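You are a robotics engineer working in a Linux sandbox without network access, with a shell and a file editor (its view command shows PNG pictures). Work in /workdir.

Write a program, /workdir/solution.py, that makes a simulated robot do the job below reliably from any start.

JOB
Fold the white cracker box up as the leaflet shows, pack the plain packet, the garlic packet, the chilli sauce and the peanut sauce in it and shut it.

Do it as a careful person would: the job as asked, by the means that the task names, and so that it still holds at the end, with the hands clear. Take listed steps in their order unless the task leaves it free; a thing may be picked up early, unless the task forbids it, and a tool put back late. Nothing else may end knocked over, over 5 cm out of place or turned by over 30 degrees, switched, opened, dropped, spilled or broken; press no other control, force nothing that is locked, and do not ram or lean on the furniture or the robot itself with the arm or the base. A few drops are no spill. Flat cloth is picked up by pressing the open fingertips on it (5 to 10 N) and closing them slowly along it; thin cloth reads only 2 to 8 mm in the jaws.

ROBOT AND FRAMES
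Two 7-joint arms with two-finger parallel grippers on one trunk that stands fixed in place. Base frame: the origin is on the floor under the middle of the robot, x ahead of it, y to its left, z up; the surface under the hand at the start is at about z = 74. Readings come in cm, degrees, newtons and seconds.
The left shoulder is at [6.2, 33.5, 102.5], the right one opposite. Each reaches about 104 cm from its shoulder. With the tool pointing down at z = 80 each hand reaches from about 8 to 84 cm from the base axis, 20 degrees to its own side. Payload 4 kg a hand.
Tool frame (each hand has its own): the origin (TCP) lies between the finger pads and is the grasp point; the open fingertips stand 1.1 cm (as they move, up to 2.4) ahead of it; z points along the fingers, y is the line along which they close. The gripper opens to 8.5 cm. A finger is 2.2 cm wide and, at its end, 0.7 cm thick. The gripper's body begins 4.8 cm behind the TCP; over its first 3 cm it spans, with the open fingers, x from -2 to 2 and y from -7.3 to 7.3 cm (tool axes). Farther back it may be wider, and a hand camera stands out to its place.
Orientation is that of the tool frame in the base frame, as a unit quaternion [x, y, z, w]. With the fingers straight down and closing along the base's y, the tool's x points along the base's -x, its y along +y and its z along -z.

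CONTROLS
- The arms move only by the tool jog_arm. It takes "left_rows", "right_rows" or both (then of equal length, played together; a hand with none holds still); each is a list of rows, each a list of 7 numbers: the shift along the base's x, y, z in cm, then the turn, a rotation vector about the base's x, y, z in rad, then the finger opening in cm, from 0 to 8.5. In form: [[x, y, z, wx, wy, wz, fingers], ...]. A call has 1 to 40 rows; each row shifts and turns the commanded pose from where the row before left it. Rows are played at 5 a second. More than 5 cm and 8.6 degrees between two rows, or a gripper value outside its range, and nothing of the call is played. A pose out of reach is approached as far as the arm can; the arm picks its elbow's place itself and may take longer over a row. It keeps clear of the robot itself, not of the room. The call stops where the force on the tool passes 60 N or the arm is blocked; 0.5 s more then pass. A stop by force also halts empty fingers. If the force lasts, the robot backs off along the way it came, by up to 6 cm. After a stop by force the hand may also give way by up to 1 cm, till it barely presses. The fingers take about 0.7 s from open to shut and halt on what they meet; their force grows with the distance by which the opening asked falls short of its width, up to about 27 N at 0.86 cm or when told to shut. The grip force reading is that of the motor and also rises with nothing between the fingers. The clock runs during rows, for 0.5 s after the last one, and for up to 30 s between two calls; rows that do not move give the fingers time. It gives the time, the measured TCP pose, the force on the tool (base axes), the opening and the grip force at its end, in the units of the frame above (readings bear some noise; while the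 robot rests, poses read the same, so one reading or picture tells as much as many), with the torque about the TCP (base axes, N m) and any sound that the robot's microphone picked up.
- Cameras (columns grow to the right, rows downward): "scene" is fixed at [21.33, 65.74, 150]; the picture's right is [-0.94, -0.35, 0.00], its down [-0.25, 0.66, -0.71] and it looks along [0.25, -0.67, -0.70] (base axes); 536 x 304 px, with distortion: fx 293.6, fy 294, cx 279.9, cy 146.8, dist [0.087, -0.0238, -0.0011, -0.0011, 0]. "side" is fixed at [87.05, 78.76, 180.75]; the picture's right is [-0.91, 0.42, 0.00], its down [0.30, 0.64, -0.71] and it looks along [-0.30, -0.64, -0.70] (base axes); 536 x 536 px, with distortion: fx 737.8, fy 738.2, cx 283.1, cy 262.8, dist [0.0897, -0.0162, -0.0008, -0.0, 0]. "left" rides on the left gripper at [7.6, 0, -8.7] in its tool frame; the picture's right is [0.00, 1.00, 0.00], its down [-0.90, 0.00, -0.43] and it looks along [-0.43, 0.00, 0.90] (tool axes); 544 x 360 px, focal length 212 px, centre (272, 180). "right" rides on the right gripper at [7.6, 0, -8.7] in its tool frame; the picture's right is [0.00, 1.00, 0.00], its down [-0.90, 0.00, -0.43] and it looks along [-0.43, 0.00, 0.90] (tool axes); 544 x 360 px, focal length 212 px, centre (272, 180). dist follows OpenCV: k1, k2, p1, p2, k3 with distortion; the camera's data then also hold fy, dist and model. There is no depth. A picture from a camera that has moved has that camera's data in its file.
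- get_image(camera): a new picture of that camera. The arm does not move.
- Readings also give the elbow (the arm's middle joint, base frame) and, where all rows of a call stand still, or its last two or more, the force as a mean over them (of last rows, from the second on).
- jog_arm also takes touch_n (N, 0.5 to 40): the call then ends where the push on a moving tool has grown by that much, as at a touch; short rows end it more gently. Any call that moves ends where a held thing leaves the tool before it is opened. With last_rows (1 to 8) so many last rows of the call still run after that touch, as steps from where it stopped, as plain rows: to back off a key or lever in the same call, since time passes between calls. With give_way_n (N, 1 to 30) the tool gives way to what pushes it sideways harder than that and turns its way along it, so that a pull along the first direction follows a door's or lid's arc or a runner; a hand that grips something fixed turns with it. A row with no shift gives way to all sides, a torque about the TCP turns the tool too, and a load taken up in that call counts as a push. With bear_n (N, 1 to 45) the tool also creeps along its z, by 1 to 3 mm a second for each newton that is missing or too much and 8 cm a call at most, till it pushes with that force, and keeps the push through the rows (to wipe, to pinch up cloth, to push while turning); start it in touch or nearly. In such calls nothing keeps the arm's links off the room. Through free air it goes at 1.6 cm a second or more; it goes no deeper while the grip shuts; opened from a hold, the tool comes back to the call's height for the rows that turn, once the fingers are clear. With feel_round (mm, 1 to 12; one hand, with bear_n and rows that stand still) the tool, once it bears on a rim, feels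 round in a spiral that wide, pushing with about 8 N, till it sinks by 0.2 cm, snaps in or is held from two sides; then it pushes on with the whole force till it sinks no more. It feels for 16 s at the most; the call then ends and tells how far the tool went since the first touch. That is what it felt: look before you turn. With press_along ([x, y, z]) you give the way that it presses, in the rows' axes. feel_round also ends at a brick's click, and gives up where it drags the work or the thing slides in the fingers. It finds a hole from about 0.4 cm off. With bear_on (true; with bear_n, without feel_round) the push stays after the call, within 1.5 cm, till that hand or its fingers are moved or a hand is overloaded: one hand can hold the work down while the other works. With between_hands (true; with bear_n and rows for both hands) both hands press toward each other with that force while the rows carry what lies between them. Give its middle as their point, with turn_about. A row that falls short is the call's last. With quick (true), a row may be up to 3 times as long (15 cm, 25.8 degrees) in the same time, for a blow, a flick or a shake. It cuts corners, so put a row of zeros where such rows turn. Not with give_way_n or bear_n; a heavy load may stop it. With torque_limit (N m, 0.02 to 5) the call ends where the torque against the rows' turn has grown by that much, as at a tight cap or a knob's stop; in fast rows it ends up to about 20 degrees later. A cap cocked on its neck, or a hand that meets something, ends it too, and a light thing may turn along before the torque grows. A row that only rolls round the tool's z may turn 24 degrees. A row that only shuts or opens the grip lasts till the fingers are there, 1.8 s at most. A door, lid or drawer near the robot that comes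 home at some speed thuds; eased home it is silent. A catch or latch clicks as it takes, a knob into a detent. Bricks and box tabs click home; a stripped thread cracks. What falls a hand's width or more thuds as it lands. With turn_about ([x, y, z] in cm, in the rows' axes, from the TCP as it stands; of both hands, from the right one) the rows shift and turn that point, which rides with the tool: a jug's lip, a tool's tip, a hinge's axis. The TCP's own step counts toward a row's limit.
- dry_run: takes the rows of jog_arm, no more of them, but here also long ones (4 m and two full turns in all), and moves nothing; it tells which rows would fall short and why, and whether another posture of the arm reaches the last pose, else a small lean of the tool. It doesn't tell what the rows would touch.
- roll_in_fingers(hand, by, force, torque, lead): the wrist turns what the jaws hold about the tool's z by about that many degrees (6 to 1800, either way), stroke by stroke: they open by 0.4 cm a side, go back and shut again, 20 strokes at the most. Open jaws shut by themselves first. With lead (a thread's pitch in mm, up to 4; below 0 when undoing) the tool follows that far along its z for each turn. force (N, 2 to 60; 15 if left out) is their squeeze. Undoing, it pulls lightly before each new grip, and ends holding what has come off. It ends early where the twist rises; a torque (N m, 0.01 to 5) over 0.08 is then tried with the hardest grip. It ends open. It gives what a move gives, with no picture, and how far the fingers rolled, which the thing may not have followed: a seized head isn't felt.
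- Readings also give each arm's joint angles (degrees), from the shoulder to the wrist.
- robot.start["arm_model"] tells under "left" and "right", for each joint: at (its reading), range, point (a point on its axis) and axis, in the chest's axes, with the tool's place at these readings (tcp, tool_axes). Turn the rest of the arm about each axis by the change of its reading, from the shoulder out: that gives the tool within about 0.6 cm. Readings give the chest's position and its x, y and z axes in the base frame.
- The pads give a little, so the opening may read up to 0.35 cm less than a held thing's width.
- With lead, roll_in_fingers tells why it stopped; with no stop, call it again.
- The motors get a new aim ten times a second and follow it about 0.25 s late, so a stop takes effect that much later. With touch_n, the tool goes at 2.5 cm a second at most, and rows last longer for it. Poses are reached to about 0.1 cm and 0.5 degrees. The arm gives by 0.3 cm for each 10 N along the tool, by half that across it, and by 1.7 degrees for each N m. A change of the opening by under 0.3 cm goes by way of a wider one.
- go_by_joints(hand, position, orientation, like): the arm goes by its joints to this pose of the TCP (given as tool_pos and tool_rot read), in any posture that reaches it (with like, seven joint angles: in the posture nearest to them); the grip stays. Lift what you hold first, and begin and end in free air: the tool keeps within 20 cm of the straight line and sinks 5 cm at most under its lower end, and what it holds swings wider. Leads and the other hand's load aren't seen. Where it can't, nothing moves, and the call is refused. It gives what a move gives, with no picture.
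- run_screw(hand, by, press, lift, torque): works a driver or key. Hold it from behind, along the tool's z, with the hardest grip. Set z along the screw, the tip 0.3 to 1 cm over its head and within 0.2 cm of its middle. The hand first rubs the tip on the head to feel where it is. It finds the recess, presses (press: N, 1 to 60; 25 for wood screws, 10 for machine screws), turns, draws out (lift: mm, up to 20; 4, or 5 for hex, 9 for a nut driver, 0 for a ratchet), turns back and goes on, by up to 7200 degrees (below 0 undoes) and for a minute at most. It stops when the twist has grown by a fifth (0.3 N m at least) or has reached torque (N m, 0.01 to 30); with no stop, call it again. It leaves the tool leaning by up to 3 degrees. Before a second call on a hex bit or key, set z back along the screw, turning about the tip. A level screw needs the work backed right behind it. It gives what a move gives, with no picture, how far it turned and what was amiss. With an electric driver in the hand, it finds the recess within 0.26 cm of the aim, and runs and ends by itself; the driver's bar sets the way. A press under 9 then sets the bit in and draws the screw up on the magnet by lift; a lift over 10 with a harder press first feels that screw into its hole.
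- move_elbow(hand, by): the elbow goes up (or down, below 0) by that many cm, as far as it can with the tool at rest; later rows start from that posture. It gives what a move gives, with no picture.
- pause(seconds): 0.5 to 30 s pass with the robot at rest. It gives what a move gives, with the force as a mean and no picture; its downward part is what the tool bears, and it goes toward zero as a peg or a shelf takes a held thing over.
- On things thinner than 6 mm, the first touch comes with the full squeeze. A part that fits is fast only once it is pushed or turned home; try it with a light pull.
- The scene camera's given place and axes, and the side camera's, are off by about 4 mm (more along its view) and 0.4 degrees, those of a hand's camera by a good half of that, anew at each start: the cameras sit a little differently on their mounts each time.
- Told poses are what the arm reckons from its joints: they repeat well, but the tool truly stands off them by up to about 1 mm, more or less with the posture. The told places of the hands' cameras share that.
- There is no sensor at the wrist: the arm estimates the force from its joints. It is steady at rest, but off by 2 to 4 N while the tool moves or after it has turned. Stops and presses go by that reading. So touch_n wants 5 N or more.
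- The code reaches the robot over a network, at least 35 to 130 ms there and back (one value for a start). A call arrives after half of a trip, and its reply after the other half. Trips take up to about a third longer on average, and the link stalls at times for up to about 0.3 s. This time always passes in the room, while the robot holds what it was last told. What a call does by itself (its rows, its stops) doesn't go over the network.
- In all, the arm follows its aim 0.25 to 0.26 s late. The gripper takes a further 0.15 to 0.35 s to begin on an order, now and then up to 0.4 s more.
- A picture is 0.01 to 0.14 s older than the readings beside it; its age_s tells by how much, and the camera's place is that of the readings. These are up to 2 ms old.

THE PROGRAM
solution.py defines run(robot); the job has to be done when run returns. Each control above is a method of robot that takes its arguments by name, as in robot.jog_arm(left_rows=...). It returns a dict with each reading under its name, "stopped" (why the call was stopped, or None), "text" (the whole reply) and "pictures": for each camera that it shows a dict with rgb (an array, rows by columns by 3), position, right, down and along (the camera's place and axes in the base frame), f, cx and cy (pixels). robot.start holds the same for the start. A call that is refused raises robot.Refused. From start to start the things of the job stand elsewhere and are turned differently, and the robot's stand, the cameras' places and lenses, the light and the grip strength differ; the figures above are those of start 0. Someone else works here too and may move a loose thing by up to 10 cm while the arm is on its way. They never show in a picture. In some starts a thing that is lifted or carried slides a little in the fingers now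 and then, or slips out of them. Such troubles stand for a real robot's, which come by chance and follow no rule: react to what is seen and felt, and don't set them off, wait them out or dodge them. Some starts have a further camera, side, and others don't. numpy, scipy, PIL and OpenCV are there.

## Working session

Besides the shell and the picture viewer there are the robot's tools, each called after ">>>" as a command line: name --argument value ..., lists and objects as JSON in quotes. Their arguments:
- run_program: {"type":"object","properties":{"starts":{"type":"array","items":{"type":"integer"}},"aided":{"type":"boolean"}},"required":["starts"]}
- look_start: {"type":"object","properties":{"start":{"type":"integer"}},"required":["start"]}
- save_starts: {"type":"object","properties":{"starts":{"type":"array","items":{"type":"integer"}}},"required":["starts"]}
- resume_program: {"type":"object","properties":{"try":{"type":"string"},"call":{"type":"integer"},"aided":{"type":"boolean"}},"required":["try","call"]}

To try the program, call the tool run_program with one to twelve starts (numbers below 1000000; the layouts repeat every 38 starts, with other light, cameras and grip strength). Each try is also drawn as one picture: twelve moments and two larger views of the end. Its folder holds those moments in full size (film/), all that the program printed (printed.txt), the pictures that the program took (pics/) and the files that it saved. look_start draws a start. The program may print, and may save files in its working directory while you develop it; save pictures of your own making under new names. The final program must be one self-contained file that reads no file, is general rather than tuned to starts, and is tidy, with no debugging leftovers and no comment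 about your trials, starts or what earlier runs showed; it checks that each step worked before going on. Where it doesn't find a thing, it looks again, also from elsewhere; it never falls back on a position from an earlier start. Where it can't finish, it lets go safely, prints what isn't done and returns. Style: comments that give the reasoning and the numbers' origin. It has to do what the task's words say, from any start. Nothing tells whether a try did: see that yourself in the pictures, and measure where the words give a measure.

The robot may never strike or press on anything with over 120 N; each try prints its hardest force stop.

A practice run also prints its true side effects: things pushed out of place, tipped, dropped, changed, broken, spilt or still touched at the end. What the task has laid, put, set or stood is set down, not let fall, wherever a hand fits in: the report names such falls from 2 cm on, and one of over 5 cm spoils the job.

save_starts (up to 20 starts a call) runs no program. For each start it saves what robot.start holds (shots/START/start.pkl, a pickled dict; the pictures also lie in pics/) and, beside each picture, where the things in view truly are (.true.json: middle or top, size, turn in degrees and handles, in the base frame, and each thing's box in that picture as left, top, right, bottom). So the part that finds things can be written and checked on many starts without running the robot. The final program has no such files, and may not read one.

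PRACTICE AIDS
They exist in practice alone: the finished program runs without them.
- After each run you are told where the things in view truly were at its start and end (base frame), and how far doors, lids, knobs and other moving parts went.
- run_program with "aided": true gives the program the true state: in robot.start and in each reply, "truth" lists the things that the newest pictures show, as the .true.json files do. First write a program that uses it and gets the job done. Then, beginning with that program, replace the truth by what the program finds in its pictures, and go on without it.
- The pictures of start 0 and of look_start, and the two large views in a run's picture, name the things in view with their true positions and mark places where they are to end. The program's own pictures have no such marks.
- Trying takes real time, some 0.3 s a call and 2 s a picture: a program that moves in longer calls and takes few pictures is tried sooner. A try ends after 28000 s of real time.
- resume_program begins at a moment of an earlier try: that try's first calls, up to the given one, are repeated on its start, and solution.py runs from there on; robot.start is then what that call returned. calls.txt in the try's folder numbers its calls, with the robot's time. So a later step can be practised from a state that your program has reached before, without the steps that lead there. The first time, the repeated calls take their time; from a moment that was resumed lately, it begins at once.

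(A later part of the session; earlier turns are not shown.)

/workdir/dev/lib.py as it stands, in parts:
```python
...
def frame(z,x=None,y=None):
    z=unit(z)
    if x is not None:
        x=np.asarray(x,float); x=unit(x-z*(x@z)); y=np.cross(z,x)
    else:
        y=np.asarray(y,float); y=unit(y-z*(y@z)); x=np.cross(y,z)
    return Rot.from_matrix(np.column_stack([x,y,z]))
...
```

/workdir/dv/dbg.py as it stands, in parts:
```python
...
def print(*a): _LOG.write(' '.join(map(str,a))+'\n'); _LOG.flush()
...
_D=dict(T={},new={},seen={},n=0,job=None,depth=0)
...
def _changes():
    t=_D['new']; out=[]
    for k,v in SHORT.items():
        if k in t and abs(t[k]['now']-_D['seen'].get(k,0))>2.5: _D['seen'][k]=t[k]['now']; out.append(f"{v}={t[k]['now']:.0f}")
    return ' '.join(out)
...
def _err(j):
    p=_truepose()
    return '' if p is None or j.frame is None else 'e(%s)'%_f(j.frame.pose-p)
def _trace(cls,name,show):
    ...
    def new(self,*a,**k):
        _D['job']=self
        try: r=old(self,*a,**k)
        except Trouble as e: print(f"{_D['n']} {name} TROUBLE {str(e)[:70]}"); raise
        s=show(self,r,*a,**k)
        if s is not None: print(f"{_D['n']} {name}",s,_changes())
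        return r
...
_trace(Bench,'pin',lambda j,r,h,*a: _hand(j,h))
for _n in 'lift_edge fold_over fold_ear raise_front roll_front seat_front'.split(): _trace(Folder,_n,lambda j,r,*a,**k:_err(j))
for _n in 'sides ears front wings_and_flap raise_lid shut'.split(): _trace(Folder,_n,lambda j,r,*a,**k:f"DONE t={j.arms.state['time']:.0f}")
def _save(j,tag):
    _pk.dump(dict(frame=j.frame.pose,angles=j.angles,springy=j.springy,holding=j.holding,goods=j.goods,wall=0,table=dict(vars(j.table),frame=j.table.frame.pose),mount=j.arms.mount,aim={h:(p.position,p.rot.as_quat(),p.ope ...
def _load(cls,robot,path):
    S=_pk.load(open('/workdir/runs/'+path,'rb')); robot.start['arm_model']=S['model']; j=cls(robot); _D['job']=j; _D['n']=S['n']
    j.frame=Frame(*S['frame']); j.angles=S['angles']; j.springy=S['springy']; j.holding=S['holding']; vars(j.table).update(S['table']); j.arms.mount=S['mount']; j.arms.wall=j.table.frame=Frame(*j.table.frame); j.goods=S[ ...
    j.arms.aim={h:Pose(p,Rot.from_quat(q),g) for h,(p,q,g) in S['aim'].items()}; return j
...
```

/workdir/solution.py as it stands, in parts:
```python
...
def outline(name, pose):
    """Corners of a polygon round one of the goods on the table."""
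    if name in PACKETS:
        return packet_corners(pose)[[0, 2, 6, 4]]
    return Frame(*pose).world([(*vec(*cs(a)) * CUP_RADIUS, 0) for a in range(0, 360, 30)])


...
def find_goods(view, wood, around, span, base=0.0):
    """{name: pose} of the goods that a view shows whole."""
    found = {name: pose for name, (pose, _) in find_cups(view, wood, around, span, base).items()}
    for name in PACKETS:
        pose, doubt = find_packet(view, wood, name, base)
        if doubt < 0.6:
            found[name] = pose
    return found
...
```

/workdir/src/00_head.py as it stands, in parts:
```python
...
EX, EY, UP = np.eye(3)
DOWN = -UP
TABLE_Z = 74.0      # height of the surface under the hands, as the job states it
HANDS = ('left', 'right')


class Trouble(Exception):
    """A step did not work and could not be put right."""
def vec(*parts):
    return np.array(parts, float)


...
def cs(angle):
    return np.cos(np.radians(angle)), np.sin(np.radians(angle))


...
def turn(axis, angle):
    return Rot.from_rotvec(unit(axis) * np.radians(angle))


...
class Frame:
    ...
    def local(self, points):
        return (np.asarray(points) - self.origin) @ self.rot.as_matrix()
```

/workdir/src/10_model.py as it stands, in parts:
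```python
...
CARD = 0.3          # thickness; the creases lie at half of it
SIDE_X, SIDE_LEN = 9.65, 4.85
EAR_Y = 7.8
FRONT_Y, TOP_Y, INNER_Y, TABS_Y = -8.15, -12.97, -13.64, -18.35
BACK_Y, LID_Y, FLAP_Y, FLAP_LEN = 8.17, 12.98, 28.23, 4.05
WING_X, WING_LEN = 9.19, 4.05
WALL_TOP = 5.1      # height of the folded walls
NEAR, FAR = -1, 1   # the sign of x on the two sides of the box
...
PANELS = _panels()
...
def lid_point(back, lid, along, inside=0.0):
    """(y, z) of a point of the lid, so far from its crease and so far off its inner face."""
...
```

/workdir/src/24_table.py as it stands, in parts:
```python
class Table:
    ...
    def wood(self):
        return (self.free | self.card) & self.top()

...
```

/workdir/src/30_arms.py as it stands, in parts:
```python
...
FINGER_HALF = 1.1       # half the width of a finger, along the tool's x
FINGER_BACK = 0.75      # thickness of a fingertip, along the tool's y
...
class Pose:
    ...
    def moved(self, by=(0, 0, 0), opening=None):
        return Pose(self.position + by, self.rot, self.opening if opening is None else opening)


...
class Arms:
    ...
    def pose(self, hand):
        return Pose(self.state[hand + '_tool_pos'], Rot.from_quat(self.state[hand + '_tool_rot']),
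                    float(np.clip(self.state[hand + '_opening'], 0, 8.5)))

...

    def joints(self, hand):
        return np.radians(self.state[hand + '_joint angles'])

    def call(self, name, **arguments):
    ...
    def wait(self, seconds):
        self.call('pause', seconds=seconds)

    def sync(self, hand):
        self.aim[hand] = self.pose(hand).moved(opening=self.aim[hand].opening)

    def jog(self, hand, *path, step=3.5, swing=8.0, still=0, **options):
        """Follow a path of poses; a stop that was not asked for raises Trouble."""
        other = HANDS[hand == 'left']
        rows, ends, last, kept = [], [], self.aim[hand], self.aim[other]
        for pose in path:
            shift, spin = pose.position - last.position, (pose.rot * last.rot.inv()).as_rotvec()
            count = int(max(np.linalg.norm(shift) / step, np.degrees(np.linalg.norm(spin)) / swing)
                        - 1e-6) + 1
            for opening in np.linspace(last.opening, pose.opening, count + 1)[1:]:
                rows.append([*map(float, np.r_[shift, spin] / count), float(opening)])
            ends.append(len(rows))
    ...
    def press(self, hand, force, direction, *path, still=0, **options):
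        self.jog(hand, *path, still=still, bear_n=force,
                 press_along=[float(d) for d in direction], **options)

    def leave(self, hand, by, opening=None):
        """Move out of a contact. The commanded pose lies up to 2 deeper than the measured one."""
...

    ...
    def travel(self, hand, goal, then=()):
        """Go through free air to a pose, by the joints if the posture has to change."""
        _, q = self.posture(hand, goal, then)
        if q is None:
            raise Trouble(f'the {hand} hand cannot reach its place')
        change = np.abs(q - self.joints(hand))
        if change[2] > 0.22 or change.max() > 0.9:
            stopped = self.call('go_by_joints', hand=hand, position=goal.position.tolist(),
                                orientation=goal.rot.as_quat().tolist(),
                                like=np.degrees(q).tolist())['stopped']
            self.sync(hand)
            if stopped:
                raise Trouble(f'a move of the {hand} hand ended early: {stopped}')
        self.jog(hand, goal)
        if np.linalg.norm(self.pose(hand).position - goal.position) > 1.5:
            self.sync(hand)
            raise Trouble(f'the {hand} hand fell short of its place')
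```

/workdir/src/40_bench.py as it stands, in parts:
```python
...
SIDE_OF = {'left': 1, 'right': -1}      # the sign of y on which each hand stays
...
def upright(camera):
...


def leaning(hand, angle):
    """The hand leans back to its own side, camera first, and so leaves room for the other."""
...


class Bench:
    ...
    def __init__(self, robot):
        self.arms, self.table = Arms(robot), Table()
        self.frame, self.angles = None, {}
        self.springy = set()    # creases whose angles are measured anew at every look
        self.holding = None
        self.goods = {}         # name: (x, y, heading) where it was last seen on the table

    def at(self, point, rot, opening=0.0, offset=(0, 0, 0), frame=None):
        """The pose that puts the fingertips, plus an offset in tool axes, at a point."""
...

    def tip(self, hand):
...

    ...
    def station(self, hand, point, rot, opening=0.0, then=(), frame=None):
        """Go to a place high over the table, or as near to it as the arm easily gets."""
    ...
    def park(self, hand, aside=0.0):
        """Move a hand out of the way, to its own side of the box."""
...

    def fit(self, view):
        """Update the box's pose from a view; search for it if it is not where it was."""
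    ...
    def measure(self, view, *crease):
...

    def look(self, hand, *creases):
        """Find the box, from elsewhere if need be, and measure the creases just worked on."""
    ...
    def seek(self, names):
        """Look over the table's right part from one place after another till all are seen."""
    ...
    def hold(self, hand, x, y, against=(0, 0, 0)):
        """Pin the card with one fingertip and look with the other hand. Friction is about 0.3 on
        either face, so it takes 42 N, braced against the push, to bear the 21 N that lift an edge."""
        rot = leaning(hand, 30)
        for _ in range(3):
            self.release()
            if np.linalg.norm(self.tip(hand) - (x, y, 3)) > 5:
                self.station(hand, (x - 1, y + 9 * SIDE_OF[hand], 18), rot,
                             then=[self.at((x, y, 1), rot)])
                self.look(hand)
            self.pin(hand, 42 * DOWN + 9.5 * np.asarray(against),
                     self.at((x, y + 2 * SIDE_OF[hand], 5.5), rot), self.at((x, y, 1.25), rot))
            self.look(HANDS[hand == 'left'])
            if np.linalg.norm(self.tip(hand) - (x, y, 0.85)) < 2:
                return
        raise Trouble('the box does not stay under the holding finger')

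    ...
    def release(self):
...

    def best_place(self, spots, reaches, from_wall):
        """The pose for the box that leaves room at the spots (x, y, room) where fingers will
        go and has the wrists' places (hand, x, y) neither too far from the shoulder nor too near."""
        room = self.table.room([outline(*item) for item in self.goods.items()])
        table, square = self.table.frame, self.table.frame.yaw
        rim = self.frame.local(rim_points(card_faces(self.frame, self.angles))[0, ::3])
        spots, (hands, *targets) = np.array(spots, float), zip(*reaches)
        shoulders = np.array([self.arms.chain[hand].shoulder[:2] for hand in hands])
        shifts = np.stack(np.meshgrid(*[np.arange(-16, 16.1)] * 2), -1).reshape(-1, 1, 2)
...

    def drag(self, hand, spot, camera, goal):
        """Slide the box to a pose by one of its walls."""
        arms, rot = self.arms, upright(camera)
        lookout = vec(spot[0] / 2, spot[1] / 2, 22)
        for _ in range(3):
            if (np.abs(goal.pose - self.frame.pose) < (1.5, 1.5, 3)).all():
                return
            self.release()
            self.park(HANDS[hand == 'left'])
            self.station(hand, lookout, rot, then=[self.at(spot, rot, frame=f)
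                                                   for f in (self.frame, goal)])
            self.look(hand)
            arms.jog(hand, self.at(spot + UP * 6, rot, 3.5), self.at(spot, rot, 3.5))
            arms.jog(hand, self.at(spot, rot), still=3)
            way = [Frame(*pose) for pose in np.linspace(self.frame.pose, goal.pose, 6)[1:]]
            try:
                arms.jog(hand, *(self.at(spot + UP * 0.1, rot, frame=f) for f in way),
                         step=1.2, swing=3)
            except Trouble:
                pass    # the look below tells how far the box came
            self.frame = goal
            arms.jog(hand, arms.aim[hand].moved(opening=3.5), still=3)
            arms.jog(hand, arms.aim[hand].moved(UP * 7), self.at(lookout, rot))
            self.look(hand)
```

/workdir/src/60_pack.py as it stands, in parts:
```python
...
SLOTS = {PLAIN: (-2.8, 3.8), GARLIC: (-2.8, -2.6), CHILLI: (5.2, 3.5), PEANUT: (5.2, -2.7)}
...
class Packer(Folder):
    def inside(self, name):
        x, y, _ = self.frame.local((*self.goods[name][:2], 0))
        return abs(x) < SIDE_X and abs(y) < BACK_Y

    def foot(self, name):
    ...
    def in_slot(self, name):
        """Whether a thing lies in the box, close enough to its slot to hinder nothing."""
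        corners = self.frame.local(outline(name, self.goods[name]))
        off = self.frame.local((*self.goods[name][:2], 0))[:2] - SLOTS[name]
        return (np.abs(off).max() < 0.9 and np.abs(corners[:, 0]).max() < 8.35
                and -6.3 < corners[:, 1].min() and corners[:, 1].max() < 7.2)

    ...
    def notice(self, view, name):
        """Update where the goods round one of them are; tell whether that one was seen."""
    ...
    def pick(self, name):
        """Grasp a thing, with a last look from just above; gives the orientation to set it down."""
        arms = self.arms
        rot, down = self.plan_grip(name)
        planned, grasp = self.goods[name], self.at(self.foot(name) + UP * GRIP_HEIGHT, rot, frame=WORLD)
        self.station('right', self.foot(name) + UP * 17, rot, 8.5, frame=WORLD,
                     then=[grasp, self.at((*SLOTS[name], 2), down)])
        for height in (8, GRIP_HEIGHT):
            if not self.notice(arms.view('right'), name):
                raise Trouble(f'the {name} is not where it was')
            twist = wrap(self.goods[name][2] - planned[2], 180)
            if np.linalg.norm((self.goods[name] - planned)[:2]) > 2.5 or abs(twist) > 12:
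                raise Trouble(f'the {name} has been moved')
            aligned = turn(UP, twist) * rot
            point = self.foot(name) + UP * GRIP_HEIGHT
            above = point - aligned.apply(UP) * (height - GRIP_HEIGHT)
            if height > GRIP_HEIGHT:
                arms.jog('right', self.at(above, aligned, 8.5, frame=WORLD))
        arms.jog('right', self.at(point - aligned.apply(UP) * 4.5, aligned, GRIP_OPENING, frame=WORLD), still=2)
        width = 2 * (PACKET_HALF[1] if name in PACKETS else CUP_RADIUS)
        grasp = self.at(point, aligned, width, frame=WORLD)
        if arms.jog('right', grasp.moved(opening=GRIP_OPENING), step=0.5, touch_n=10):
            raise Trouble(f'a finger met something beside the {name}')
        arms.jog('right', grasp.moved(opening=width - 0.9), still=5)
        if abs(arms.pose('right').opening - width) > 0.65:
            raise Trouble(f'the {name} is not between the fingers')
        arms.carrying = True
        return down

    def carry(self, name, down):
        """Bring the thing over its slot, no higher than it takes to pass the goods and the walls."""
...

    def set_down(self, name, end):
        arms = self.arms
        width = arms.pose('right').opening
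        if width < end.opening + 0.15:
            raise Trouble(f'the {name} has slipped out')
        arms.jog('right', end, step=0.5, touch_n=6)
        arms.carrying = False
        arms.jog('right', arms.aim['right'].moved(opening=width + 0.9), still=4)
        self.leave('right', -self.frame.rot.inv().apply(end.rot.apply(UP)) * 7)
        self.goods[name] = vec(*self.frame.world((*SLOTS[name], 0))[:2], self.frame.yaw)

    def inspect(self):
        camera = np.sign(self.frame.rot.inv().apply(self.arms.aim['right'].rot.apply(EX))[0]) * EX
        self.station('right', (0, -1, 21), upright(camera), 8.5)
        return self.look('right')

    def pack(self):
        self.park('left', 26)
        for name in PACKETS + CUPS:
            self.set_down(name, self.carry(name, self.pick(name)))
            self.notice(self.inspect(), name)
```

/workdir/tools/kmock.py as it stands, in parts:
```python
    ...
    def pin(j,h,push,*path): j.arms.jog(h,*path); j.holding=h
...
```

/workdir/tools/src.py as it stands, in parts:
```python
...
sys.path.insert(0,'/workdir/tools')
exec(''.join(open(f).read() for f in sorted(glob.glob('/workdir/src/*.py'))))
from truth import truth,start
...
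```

```bash
cd /workdir && export OMP_NUM_THREADS=1 && cat > src/50_fold.py <<'EOF'


# ---------------------------------------------------------------------------------------
# Folding, in the leaflet's order.
# ---------------------------------------------------------------------------------------

SPRING_BACK = 0.6   # a crease comes to rest at this share of the angle it was held at for 5 s
BENT_BACK = -42.0   # rest angle of an ear that met the floor while its side was folded over


class Folder(Bench):
    """Whatever is to stand up is first folded far over, and then left to spring back."""

    def lift_edge(self, hand, crease, outward, length, rot, force, to=42, step=3.0):
        """Raise a flat panel: a fingertip pushes on its edge, so that it stands up like a strut."""
        arms, start = self.arms, crease + outward * (length + FINGER_HALF + 0.7)
        arms.jog(hand, self.at(start + UP * 9, rot), self.at(start + UP * 0.6, rot))
        arms.jog(hand, self.at(start - UP * 0.05, rot), step=0.4)
        self.press(hand, force + self.attempt, -outward, still=5)
        foot = self.tip(hand) - outward * length
        arc = [foot + length * (outward * c + UP * s)
               for c, s in map(cs, np.arange(step, to + 0.1, step))]
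        self.press(hand, force + self.attempt, -outward, *(self.at(point, rot) for point in arc))
        self.leave(hand, outward * 4.2 + UP)

    def fold_over(self, crease, outward, length, rot, to, radius, force):
        """Go under a raised panel, push it over and keep it there, by a force if one is given."""
        arms = self.arms

        def against_edge(angle):
            c, s = cs(angle)
            return (crease + outward * (length * c + CARD / 2 * s + FINGER_HALF)
                    + UP * np.interp(angle, (40, 88), (0.6, radius)))

        def on_back(angle):
            c, s = cs(angle)
            return (crease + outward * (radius * c + CARD / 2 * s + FINGER_HALF)
                    + UP * (radius * s + CARD / 2 * (1 - c)))
        first = against_edge(0) + outward * 0.4
        path = [first + UP * min(8, self.tip('left')[2] - first[2]), first,
                *map(against_edge, np.arange(25, 91, 9)), *map(on_back, np.linspace(100, to, 8))]
        arms.jog('left', *(self.at(point, rot) for point in path))
        if force:
            c, s = cs(to)
            self.press('left', force, UP * c - outward * s, still=28)
        else:
            arms.wait(6)
        self.leave('left', UP * 2.5 + outward * 0.6)
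        arms.jog('left', self.at(self.tip('left') + UP * 2 + outward * 1.5, rot),
                 self.at(crease + outward * 2 + UP * 7, rot))

    def stand_up(self, name, hold_y, lift_y, fold_y, length, lift, to, radius, force):
        """Fold a side, a wing or the flap. The right hand holds, the left one folds."""
        crease, outward = PANELS[name][1:3]
        rot = upright(-np.abs(outward))
        lift_at, fold_at = crease + EY * lift_y, crease + EY * fold_y
        lookout = vec(lift_at[0] / 4, max(hold_y + 8, lift_at[1] - 3), 20)
        self.release()
        self.station('left', lookout, rot, then=[self.at(lift_at + outward * 7, rot),
                                                 self.at(fold_at - outward * 3, rot)])
        self.hold('right', 0, hold_y, outward)
        if self.attempt:
            self.look('left', name)
        if self.angles.get(name, 0) < 25:
            self.lift_edge('left', lift_at, outward, length, rot, lift)
        self.fold_over(fold_at, outward, length, rot, to, radius, force)
        ears = [other for other in PANELS if PANELS[other][0] == name]
        expected = {name: SPRING_BACK * to, **dict.fromkeys(ears, BENT_BACK)}
        self.angles.update(expected)
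        self.station('left', lookout, rot)
        self.look('left', name)
        if self.angles[name] < expected[name] - 15:
            self.angles.update(dict.fromkeys(ears, 0.0))
            raise Trouble('the panel does not stand up')

    def fold_side(self, s):
        self.stand_up(('side', s), hold_y=-2, lift_y=0, fold_y=4, length=SIDE_LEN, lift=21,
                      to=160, radius=3.8, force=25)

    def fold_wing(self, s):
        self.stand_up(('wing', s), hold_y=15, lift_y=19, fold_y=24.5, length=WING_LEN, lift=21,
                      to=167, radius=3.2, force=12)
        # Seen from above, a change of this angle looks just like a shift of the box.
        self.angles['wing', s] = SPRING_BACK * 167
        self.springy.remove(('wing', s))

    def fold_flap(self):
        """The flap must rest a little short of square: its spring is what keeps the lid shut."""
        self.stand_up('flap', hold_y=14.5, lift_y=0, fold_y=0, length=FLAP_LEN, lift=23,
                      to=146, radius=3.2, force=None)

    def place_for_walls(self):
        """The near side is the handle to bring the far side and the front within easy reach."""
        spots = [(16.5, 0, 3), (16.5, 4, 3), (0, -20.5, 2.5), (21, -10, 1.5)]
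        spots += [(s * 16.3, y, 2.2) for s in (NEAR, FAR) for y in (-10, 10)]
        reaches = [('left', 17, 0), ('left', 16.5, 10), ('left', -16.5, 10), ('left', 0, 19),
                   ('right', 16.5, -10), ('right', -16.5, -10), ('right', 0, -27)]
        self.drag('left', vec(-SIDE_X, 3, 2), -EY, self.best_place(spots, reaches, 51))

    def place_for_lid(self):
        """The box slides into the room that its front has left, away from the racks."""
        spots = [(s * 15.5, y, 3) for s in (NEAR, FAR) for y in (19, 24.5)]
        spots += [(x, 39, 3) for x in (-7, 0, 7)] + [(0, -11, 2)]
        spots += [(s * 9, y, 3.5) for s in (NEAR, FAR) for y in (-8, 0)]
        reaches = [('left', 16, 19), ('left', -16, 21), ('left', -9, 34), ('right', 6, 4)]
        self.drag('right', vec(0, -7.8, 2), EX, self.best_place(spots, reaches, 44))

    def fold_ear(self, end, s):
        """Sweep an ear round its upright crease, 3.6 from it and low, where the side is stiff.

        The front ears go only so far that they still lie against the front wall afterwards.
        """
        name = end + ' ear', s
        hand, rot, to = ('left', upright(-EX), 155) if end == 'back' else ('right', upright(EX), 145)
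        arms, outward, endward = self.arms, EX * s, EY * SIDE_OF[hand]
        crease, lookout = outward * SIDE_X + endward * EAR_Y + UP * 1.3, endward * 9 + UP * 20

        def on_back(angle):
            c, s = cs(angle)
            along, inner = endward * c - outward * s, -endward * s - outward * c
            return crease + 3.6 * along - inner * (CARD / 2 + np.abs(inner) @ (FINGER_HALF, 0.9, 0))
        if s == NEAR or self.attempt:
            self.release()
            self.station(hand, lookout, rot,
                         then=[self.at(endward * 10 + EX * x, rot) for x in (-16, 16)])
            self.hold(OTHER[hand], 0, -3 * SIDE_OF[hand])
        # Folding the side over has bent the ear outwards, so the finger starts far out.
        before, first, last = self.frame.pose, crease + outward * 6.6 + endward * 2.2, on_back(to)
        path = [first + UP * 7.5, first, *map(on_back, np.linspace(-30, to, 12))]
        arms.jog(hand, *(self.at(point, rot) for point in path))
        arms.wait(4.5)
        arms.jog(hand, self.at(last - outward * 1.5 + UP, rot),
                 self.at(last - outward * 2 + UP * 7.5, rot))
        self.angles[name] = SPRING_BACK * to
        self.station(hand, lookout, rot)
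        # An ear that is in has card behind it; one that is not shows against the wood.
        if self.measure(self.look(hand), name, (BENT_BACK, -20, 0, self.angles[name])) <= 0:
            raise Trouble('the ear is not in')
        if (np.abs(self.frame.pose - before) > (0.8, 0.8, 2.5)).any():
            raise Trouble('the box gave way before the ear was far enough')

    def raise_front(self):
        """Lift the long front panel by its edge, then wedge a finger under it."""
        rot = upright(EY)

        def under(y, z, lean):
            return self.at((0, y, z), turn(EX, lean) * rot, offset=EX * FINGER_HALF)
        if self.attempt:
            self.station('right', (0, -14, 18), upright(EX))
            self.hold('left', 0, 3)
        self.station('right', (0, -14, 18), rot, then=[under(-19, 1, 0), under(-15, 1, 20)])
        self.look('right')
        self.lift_edge('right', EY * FRONT_Y, -EY, 10.0, rot, 13, to=30, step=1.5)
        self.arms.jog('right', under(-19, 3, 0), under(-18.7, 0.25, 0))
        self.arms.jog('right', under(-16.8, 0.4, 3), under(-15.4, 1.2, 18), step=0.7, swing=4)
        path = []
        for angle in (15, 22, 30, 38, 46, 54, 62, 70, 80, 90, 98):
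            (c, s), radius = cs(angle), np.interp(angle, (40, 60), (7.2, 7.8))
            path.append(under(FRONT_Y - radius * c, CARD / 2 + radius * s,
                              np.interp(angle, (40, 90), (20, 0))))
        self.arms.jog('right', *path, under(-12, 8.5, 0), under(-16, 10, 0))
        self.angles.update(front=40, top=10)
        self.station('right', (0, -19, 19), upright(EX),
                     then=[self.finger(-17, 5), self.finger(-4, 5, 32), self.finger(-5, 1)])
        self.look('right', 'front')
        if self.angles['front'] < 22:
            self.angles['top'] = 0
            raise Trouble('the front wall did not come up')

    def finger(self, y, z, lean=0.0, opening=0.0, back=0.0, x=0.0):
        """The right hand across the front wall, with the inner finger's pad or back at a point."""
        return self.at((x, y, z), turn(EX, lean) * upright(EX), opening, -EY * (opening / 2 + back))

    def roll_front(self):
        """Push the front wall upright, then tip the inner wall over the ears between both pads."""
        arms, finger = self.arms, self.finger

        def pinching(angle):
            (c, s), radius = cs(angle), np.interp(angle, (40, 90), (3.3, 2.9))
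            inner = vec(-7.3 + radius * c + CARD / 2 * s, 4.9 - radius * s + CARD / 2 * c)
            span = inner - (-8.0, min(2.3, inner[1]))
            return finger(*inner, np.degrees(np.arctan2(span[1], span[0])), np.linalg.norm(span))
        arc = [(FRONT_Y - 7.8 * c, CARD / 2 + 7.8 * s)
               for c, s in map(cs, (45, 55, 65, 75, 85, 95, 102))]
        arms.jog('right', *(finger(y, z, back=FINGER_BACK) for y, z in (
            (-19, 11), (-17, 5.6), *arc, (-5.5, 7.6), (-4.5, 7.0), (-3.8, 6.3), (-3.5, 5.7))))
        # The inner finger stays on the inner wall while the other opens to behind the front wall.
        arms.jog('right', *(finger(-4, 5.8, 0, opening) for opening in (1, 2, 3, 4)),
                 finger(-4, 5.7, 8, 5.3), finger(-4, 5.6, 16, 5.6), finger(-4, 5.4, 24, 5.4),
                 finger(-4, 5.1, 32, 5.1), still=1)
        for angles in ((8, 16, 24), (32, 40, 48), (56, 64, 72)):
            arms.jog('right', *map(pinching, angles))

    def seat_front(self, x):
        """Only a pinch close to the floor brings the tabs over their slots; a push sinks them."""
        arms, rot = self.arms, upright(EX)
        arms.jog('right', self.finger(-5, 1.8, 0, 3.3, x=x), self.finger(-5, 0.6, 0, 3.3, x=x), still=1)
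        arms.jog('right', self.finger(-6.2, 0.55, 0, 2.1, x=x), still=2)
        arms.jog('right', self.finger(-7.7, 0.5, x=x), still=5)
        arms.jog('right', arms.aim['right'].moved(opening=3), still=3)
        arms.jog('right', arms.aim['right'].moved(UP * 7.5), self.at((x, -7.7, 7), rot),
                 self.at((x, -7.7, 5.8), rot), still=2)
        self.press('right', 30, DOWN, still=10)
        self.leave('right', UP * 4)

    def lock_front(self):
        """Roll the front wall over the ears till both its tabs have clicked into the floor."""
        if self.attempt:
            self.station('right', (0, -19, 19), upright(EX))
            self.hold('left', 0, 3)
        self.arms.heard = ''
        self.roll_front()
        for x in (0, -TAB_X, TAB_X):
            if x:
                self.arms.jog('right', self.finger(-4.5, 8, 0, 5, x=x), self.finger(-4.5, 3, 0, 5, x=x))
            self.seat_front(x)
            if self.arms.heard.count('click') >= 2:
                break
        else:
            raise Trouble('the tabs did not click into their slots')
        locked = ['front', 'top', 'inner'] + [(name, s) for s in (NEAR, FAR)
                                              for name in ('side', 'front ear')]
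        self.angles.update(dict.fromkeys(locked, 90.0))
        self.springy -= set(locked)
        self.release()

    def raise_lid(self):
        """Bring the back wall up, with the lid, by the near wing; the front wall is held down."""
        arms, rot = self.arms, leaning('right', 28)

        def grip(angle, opening):
            # The pads keep the wing's inward lean. The wrist cannot follow the whole swing, so
            # the wing turns a little between them.
            along = turn(EX, angle) * turn(EY, 9) * turn(EX, -0.3 * angle - 24) * upright(-EY)
            return self.at((-8.75, *lid_point(angle, 0, 7.5, 2.9)), along, opening, DOWN)
        self.release()
        self.station('left', (-4, 24, 18), turn(EX, -24) * upright(-EY),
                     then=[grip(0, 0), grip(70, 0)])
        self.station('right', (2, -12, 18), rot)
        self.look('right')
        self.pin('right', 30 * DOWN, self.at((3, -7.9, WALL_TOP + 0.4), rot, offset=EX * FINGER_HALF))
        self.look('left')
        first = self.angles.get('back', 0)
        arms.jog('left', grip(first, 2.5).moved(UP * 6), grip(first, 2.5))
        arms.jog('left', grip(first, 0), still=3)
        arms.jog('left', *(grip(angle, 0) for angle in np.linspace(first, 70, 13)[1:]))
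        arms.wait(5)
        arms.jog('left', grip(70, 2.5), still=3)
        arms.jog('left', arms.aim['left'].moved(arms.aim['left'].rot.apply(DOWN) * 5 + UP * 3))
        self.angles['back'] = SPRING_BACK * 70
        self.release()
        self.station('left', (-2, 16, 28), upright(-EY))
        self.look('left', 'back')
        if self.angles['back'] < 22:
            raise Trouble('the back wall did not come up')

    def shut(self):
        """The left fingers push the lid up from behind and then down from above."""
        arms, rot, guide = self.arms, leaning('left', 25), leaning('right', 8)
        back = self.angles['back']

        def pushing(angle):
            return self.at((0, *lid_point(angle, 0, 12.5, -CARD / 2)), rot,
                           offset=-EX * FINGER_HALF)

        def closing(angle):
            return self.at((0, *lid_point(90, angle, 10, -CARD / 2)), rot,
                           offset=EX * np.interp(angle, (60, 70), (-FINGER_HALF, FINGER_HALF)))
        self.station('left', (-2, 27, 26), rot, then=[pushing(30), closing(90)])
        self.station('right', (0, -10, 22), guide)
        self.look('right')
        # The finger that holds the front wall down stands a little proud of its inner face, so
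        # that the flap slides down it into the box.
        self.pin('right', 25 * DOWN,
                 self.at((0, -7.15, WALL_TOP + 0.65), guide, offset=-EX * FINGER_HALF))
        end = vec(0, *lid_point(back - 5, 0, FLAP_Y - LID_Y))
        arms.jog('left', self.at(end + (0, 3, 6), rot), self.at(end + (0, 2.5, -1.5), rot),
                 *map(pushing, np.linspace(back - 10, 90, 9)))
        for angles in ((8, 16, 24, 32, 40, 48, 56), (60, 64, 68, 72, 76, 80)):
            arms.jog('left', *map(closing, angles))
        self.holding = None
        self.leave('right', UP * 2.5 - EY * 0.5)
        self.leave('right', UP * 3 - EY * 6)
        arms.jog('left', *map(closing, (83, 86, 88, 90, 92)))
        self.press('left', 20, DOWN, still=5)
        arms.wait(5)
        self.leave('left', UP * 3)
        self.angles.update(back=88, lid=92)
        self.springy -= {'back', 'flap'}
        self.park('left')
        self.station('right', (0, -10, 22), guide)
        arms.wait(5)
        self.look('right', 'lid')
        if self.angles['lid'] < 85:
            raise Trouble('the lid has sprung open')
EOF
python3 - <<'EOF'
p='/workdir/src/00_head.py'; s=open(p).read()
s=s.replace("HANDS = ('left', 'right')\n","HANDS = ('left', 'right')\nOTHER = {'left': 'right', 'right': 'left'}\n")
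open(p,'w').write(s)
import glob
for p in glob.glob('/workdir/src/*.py'):
    s=open(p).read(); open(p,'w').write(s.replace("HANDS[hand == 'left']","OTHER[hand]"))
p='/workdir/src/10_model.py'; s=open(p).read()
s=s.replace("WALL_TOP = 5.1 ","TAB_X = 5.3\nWALL_TOP = 5.1 ")
open(p,'w').write(s)
p='/workdir/src/30_arms.py'; s=open(p).read()
s=s.replace('''            stopped = self.call('go_by_joints', hand=hand, position=goal.position.tolist(),
                                orientation=goal.rot.as_quat().tolist(),
                                like=np.degrees(q).tolist())['stopped']
''','''            try:
                stopped = self.call('go_by_joints', hand=hand, position=goal.position.tolist(),
                                    orientation=goal.rot.as_quat().tolist(),
                                    like=np.degrees(q).tolist())['stopped']
            except Trouble:
                stopped = None      # refused: nothing has moved, and rows may still get there
''')
open(p,'w').write(s)
p='/workdir/src/40_bench.py'; s=open(p).read()
s=s.replace("        self.holding = None\n        self.goods","        self.holding = None\n        self.attempt = 0        # how often the present step has failed\n        self.goods")
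s=s.replace('''    def best_place(self''','''    def back_off(self):
        """After a mishap: set down what is carried, let go and lift both hands clear."""
        arms = self.arms
        for hand in sorted(HANDS, key=lambda hand: hand == self.holding):
            arms.sync(hand)
            try:
                if hand == 'right' and arms.carrying and arms.holds(hand):
                    arms.jog(hand, arms.aim[hand].moved(DOWN * (self.tip(hand)[2] - 1)),
                             step=0.5, touch_n=6)
                arms.carrying = False
                if arms.holds(hand):
                    arms.jog(hand, arms.aim[hand].moved(
                        opening=min(8.5, arms.pose(hand).opening + 1.2)), still=3)
                rise = 16 - self.tip(hand)[2]
                if rise > 0:
                    back = arms.aim[hand].moved(arms.aim[hand].rot.apply(DOWN) * min(rise, 4))
                    arms.jog(hand, back, back.moved(UP * max(0, rise - 4)))
            except Trouble:
                pass    # the other hand is still to be freed
        self.holding = None

    def best_place(self''')
s=s.replace("            self.park(OTHER[hand])\n            self.station(hand, lookout","            self.station(hand, lookout")
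s=s.replace("    def drag(self, hand, spot, camera, goal):\n        \"\"\"Slide the box to a pose by one of its walls.\"\"\"","    def drag(self, hand, spot, camera, goal):\n        \"\"\"Slide the box to a pose by one of its walls, or as near to it as it comes.\"\"\"")
s=s.replace("            self.release()\n            self.station(hand, lookout, rot, then=[self.at(spot","            self.release()\n            self.park(OTHER[hand])\n            self.station(hand, lookout, rot, then=[self.at(spot")
open(p,'w').write(s)
p='/workdir/src/30_arms.py'; s=open(p).read()
s=s.replace('''    def joints(self, hand):''','''    def holds(self, hand):
        return self.pose(hand).opening > self.aim[hand].opening + 0.15

    def joints(self, hand):''')
open(p,'w').write(s)
p='/workdir/src/60_pack.py'; s=open(p).read()
a=s.index("    def set_down(self")
s=s[:a]+'''    def set_down(self, name, end):
        arms = self.arms
        if not arms.holds('right'):
            raise Trouble(f'the {name} has slipped out')
        width = arms.pose('right').opening
        arms.jog('right', end, step=0.5, touch_n=6)
        if arms.pose('right').position[2] > end.position[2] + 1.5:
            # It has met a wall or a neighbour: see whether the box is still where it was.
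            arms.jog('right', end.moved(UP * 7))
            self.fit(arms.view('right'))
            end = self.carry(name, self.frame.rot.inv() * end.rot)
            arms.jog('right', end, step=0.5, touch_n=8)
        arms.carrying = False
        arms.jog('right', arms.aim['right'].moved(opening=width + 0.9), still=4)
        self.leave('right', self.frame.rot.inv().apply(end.rot.apply(DOWN)) * 7)

    def inspect(self, *awaited):
        """See which goods lie in the box, from up to three places, as lids glare from some."""
        missing = {*awaited, *filter(self.inside, self.goods)}
        camera = np.sign(self.frame.rot.inv().apply(self.arms.aim['right'].rot.apply(EX))[0]) * EX
        for place in (vec(0, -1, 21), vec(0, 3, 19) - 7 * camera, vec(0, -6, 23) + 2 * camera):
            self.station('right', place, upright(camera), 8.5)
            view = self.look('right')
            found = find_goods(view, self.table.colour['right'], self.frame.origin, 10, CARD)
            found = {name: pose for name, pose in found.items() if self.within(pose)}
            self.goods.update(found)
            missing -= set(found)
            if not missing:
                break
        for name in missing:
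            self.goods.pop(name, None)

    def pack(self, name):
        if self.attempt:
            self.inspect(*{name} - set(self.goods))
        if name not in self.goods:
            self.seek([name])
        if name not in self.goods:
            raise Trouble(f'the {name} is not to be seen')
        if not self.in_slot(name):
            down = self.pick(name)
            del self.goods[name]
            self.set_down(name, self.carry(name, down))
            self.inspect(name)
        if not self.in_slot(name):
            raise Trouble(f'the {name} does not lie in its place')

    def check_goods(self):
        """The last look into the box has shown all four; one that was pushed is put back."""
        for name in SLOTS:
            if not self.in_slot(name):
                self.pack(name)
'''
s=s.replace('''    def inside(self, name):
        x, y, _ = self.frame.local((*self.goods[name][:2], 0))
        return abs(x) < SIDE_X and abs(y) < BACK_Y
''','''    def within(self, pose):
        x, y, _ = self.frame.local((*pose[:2], 0))
        return abs(x) < SIDE_X and abs(y) < BACK_Y

    def inside(self, name):
        return self.within(self.goods[name])
''')
s=s.replace('''        corners = self.frame.local(outline(name, self.goods[name]))
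''','''        if name not in self.goods:
            return False
        corners = self.frame.local(outline(name, self.goods[name]))
''')
s=s.replace('''            if not self.notice(arms.view('right'), name):
                raise''','''            if not self.notice(arms.view('right'), name):
                del self.goods[name]
                raise''')
open(p,'w').write(s)
EOF
cat > src/90_run.py <<'EOF'


def steps(job):
    """(what it does, the method, its arguments), in the order of the leaflet and the job."""
    return [('find the blank', job.survey),
            ('fold the near side up', job.fold_side, NEAR),
            ('slide the blank within reach', job.place_for_walls),
            ('fold the far side up', job.fold_side, FAR),
            *((f'fold the {word} {end} ear in', job.fold_ear, end, s)
              for end in ('back', 'front') for word, s in (('near', NEAR), ('far', FAR))),
            ('raise the front wall', job.raise_front),
            ('roll the front wall over and lock it', job.lock_front),
            ('slide the box clear of the racks', job.place_for_lid),
            ('fold the far wing up', job.fold_wing, FAR),
            ('fold the near wing up', job.fold_wing, NEAR),
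            ('fold the flap up', job.fold_flap),
            ('raise the back wall and the lid', job.raise_lid),
            *((f'pack the {name}', job.pack, name) for name in SLOTS),
            ('check the goods', job.check_goods),
            ('shut the lid', job.shut)]


def perform(job, todo):
    """Each step checks itself; one that fails is begun anew from a fresh look."""
    for index, (what, method, *arguments) in enumerate(todo):
        for job.attempt in range(ATTEMPTS):
            try:
                method(*arguments)
                break
            except Trouble as trouble:
                print(f'Could not {what}: {trouble}.')
                job.back_off()
        else:
            print('Not done:', '; '.join(step[0] for step in todo[index:]) + '.')
            return
    print('The box is folded, packed and shut.')


def run(robot):
    job = Packer(robot)
    perform(job, steps(job))
EOF
sed -i "s/^HANDS = ('left', 'right')/ATTEMPTS = 5\nHANDS = ('left', 'right')/" src/00_head.py
python3 - <<'EOF'
p='/workdir/dv/dbg.py'; s=open(p).read()
s=s.replace("for _n in 'lift_edge fold_over fold_ear raise_front roll_front seat_front'.split(): _trace(Folder,_n,lambda j,r,*a,**k:_err(j))\nfor _n in 'sides ears front wings_and_flap raise_lid shut'.split(): _trace(Folder,_n,lambda j,r,*a,**k:f\"DONE t={j.arms.state['time']:.0f}\")","for _n in 'lift_edge fold_over roll_front seat_front'.split(): _trace(Folder,_n,lambda j,r,*a,**k:_err(j))")
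s=s.replace("        except Trouble as e: print(f\"{_D['n']} {name} TROUBLE {str(e)[:70]}\"); raise\n","        except Trouble as e: raise\n")
s+='''
_steps=steps
def steps(j):
    _D['job']=j
    def wrapped(i,m):
        def f(*a):
            try: m(*a)
            except Trouble: print(_D['n'],'FAIL',i,_err(j),_changes()); raise
            print(f"{_D['n']} == {i} {m.__name__ if m.__name__!='new' else 'survey'} t={j.arms.state['time']:.0f}",_err(j),_changes()); _save(j,i)
        return f
    return [(w,wrapped(i,m),*a) for i,(w,m,*a) in enumerate(_steps(j))]
def _resume(robot,run,i,upto=99):
    j=_load(Packer,robot,f'{run}/s_{i}.pkl'); return j,steps(j)[i+1:upto+1]
'''
s=s.replace("; print(f\"== {tag} call {_D['n']}\")","")
open(p,'w').write(s)
EOF
cat > dv/all.py <<'EOF'
_run0=run
def run(robot):
    _run0(robot); j=_D['job']; j.arms.wait(20); print('wait',_D['new'].get('lid',{}).get('now'))
EOF
./build all.py; timeout 560 python3 tools/kmock.py 0 33 2>&1 | cut -c1-250 | tail -30; grep -n "Could\|Not done\|CRASH\|Error\|folded" /tmp/kmock{0,33}.txt | head
```

```text
0 t395 c192 apart2.7@33 wall4.3@127 lim9@78l[52,30,-2,136,4,15,119] miss0@229 end-49.5@0 | 42,2,9 -> 40,1,4 ; 40,1,4 -> 42,-15,8 ['TypeError: one.<locals>.pack() takes 1 positional argument but 2 were given']
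33 t394 c195 apart2.7@33 wall7.1@128 lim0@11r[74,21,75,97,-21,78,-175] miss0@232 end-49.5@0 | 64,-1,-3 -> 50,-2,0 ; 50,-2,0 -> 52,-4,4 ['TypeError: one.<locals>.pack() takes 1 positional argument but 2 were given']
/tmp/kmock0.txt:64:CRASH Traceback (most recent call last):
/tmp/kmock0.txt:80:TypeError: one.<locals>.pack() takes 1 positional argument but 2 were given
/tmp/kmock33.txt:64:CRASH Traceback (most recent call last):
/tmp/kmock33.txt:80:TypeError: one.<locals>.pack() takes 1 positional argument but 2 were given
```

```bash
cd /workdir && ls && wc -l src/*.py dv/*.py tools/kmock.py && cat tools/kmock.py
```

```text
__pycache__
build
dev
dv
lg
mk
pics
pv
runs
shots
solution.py
src
start0
tools
view
   68 src/00_head.py
   74 src/10_model.py
  296 src/20_vision.py
   79 src/24_table.py
   97 src/26_goods.py
  222 src/30_arms.py
  287 src/40_bench.py
  295 src/50_fold.py
  198 src/60_pack.py
   41 src/90_run.py
    3 dv/all.py
   88 dv/dbg.py
    5 dv/e1.py
    8 dv/fine.py
    5 dv/fold.py
   17 dv/survey.py
    6 dv/zz.py
   55 tools/kmock.py
 1844 total
"""kinematics-only dry run of solution.py: python3 tools/kmock.py STARTS"""
import sys; sys.path.insert(0,'/workdir/tools')
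from mock import *
from multiprocessing import Pool
def handpts(p,R,g):
    L=[(0,0,1.5,1.2),(0,0,-1,1.5)]+[(0,y,-5,2.5) for y in(-3,3)]+[(0,y,-9,3.7) for y in(-2.7,2.7)]+[(7.6,0,-10,2.5),(0,0,-14,4.5),(0,0,-20,4.5),(0,0,-26,5)]
    L=np.array(L,float); return p+L[:,:3]@R.T,L[:,3]
def one(n):
    G=load(); m=Mock(n,G); m.heard='heard: click'; out=[]
    T=m.T; b=T['white cracker box']
    G['fit_box']=lambda v,f,a,*x,**k:(f,dict(a),100,100); G['_D']['fit']=(0,0)
    G['crease_angle']=lambda v,f,a,w,n,*x:a.get(n,0)
    G['find_goods']=lambda *a,**k:{**{n:np.r_[T[n]['centre'][:2],T[n]['yaw']] for n in G['PACKETS']+G['CUPS'] if n in T},**(G['_D']['job'].goods if G['_D']['job'] else {})}
    pk=G['Packer'].pack
    def pack(j): m.grip=1; pk(j); m.grip=0
    G['Packer'].pack=pack; m.grip=0
    add=G['Table'].add
    G['Table'].add=lambda s,v,f,**k: add(s,v,f) if any(v.told is p for p in m.start['pictures'].values()) else None
    fb=G['Table'].find_borders
    def find(s,f):
        fb(s,f); x,y,h=s.frame.pose
        if n%38!=1: y=-49.5 if y>-52 else -54.5 if y>-57 else -59.5; s.frame=G['Frame'](max(x,29.5),y,0)
        s.clutter=s.frame.local(G['MAP'])[...,1]>90; W['end']=(y if n%38!=1 else -49.5,0); s.colour.setdefault('right',0)
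    G['Table'].find_borders=find
    def pin(j,h,push,*path): j.arms.jog(h,*path); j.holding=h
    G['Bench'].pin=pin
    if 'mock_setup' in G: G['mock_setup'](m)
    W=dict(apart=(99,0),wall=(99,0),lim=(99,''),miss=(0,0))
    def watch(h):
        pts={}
        for k in m.H:
            p,R,P,_=m.K[k].forward(m.q[k]); a,r=handpts(p,R,m.g[k]); bd=m.K[k].body(m.q[k])[4:17]
            pts[k]=(np.vstack([a,bd]),np.r_[r,[6]*len(bd)])
        (a,r),(c,s)=pts['left'],pts['right']
        d=(np.linalg.norm(a[:,None]-c,axis=2)-r[:,None]-s).min(); N=G['_D']['n']
        W['apart']=min(W['apart'],(round(d,1),N))
        nrm=np.array([0,1.]) if n%38!=1 else np.array([-.707,.707])
        if N>3: W['wall']=min(W['wall'],(round((pts[h][0][:,:2]@nrm-pts[h][1]).min()-W['end'][0],1),N))
        K=m.K[h]
        if N>8: W['lim']=min(W['lim'],(round(np.degrees(np.minimum(m.q[h]-K.limit[:,0],K.limit[:,1]-m.q[h])).min()),f'{N}{h[0]}{np.degrees(m.q[h]).round().astype(int).tolist()}'.replace(' ','')))
    m.watch=watch
    rep=m.reply
    def reply(stopped=None):
        for h in m.H: W['miss']=max(W['miss'],(round(np.linalg.norm(m.K[h].forward(m.q[h])[0]-m.cmd[h][0]),1),G['_D']['n']))
        r=rep(stopped)
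        if m.grip: r['right_opening']=max(r['right_opening'],4.8)
        return r
    m.reply=reply
    G['run'](m); L=open('log.txt').read().split('\n'); open(f'/tmp/kmock{n}.txt','w').write('\n'.join(l for l in L if 'TEXT' not in l))
    bp=' ; '.join(l.split('best_place')[1].strip() for l in L if 'best_place' in l)
    bad=[l for l in L if 'TROUBLE' in l or 'Error' in l]
    return f"{n} t{m.t:.0f} c{m.calls} "+' '.join(f'{k}{v[0]:g}@{v[1]}' for k,v in W.items())+f" | {bp} {bad[:1] or ''}"
if __name__=='__main__':
    ids=list(map(int,sys.argv[1:])) or range(38)
    with Pool(min(len(ids),os.cpu_count()),maxtasksperchild=1) as p: print('\n'.join(p.map(one,ids,1)))
```

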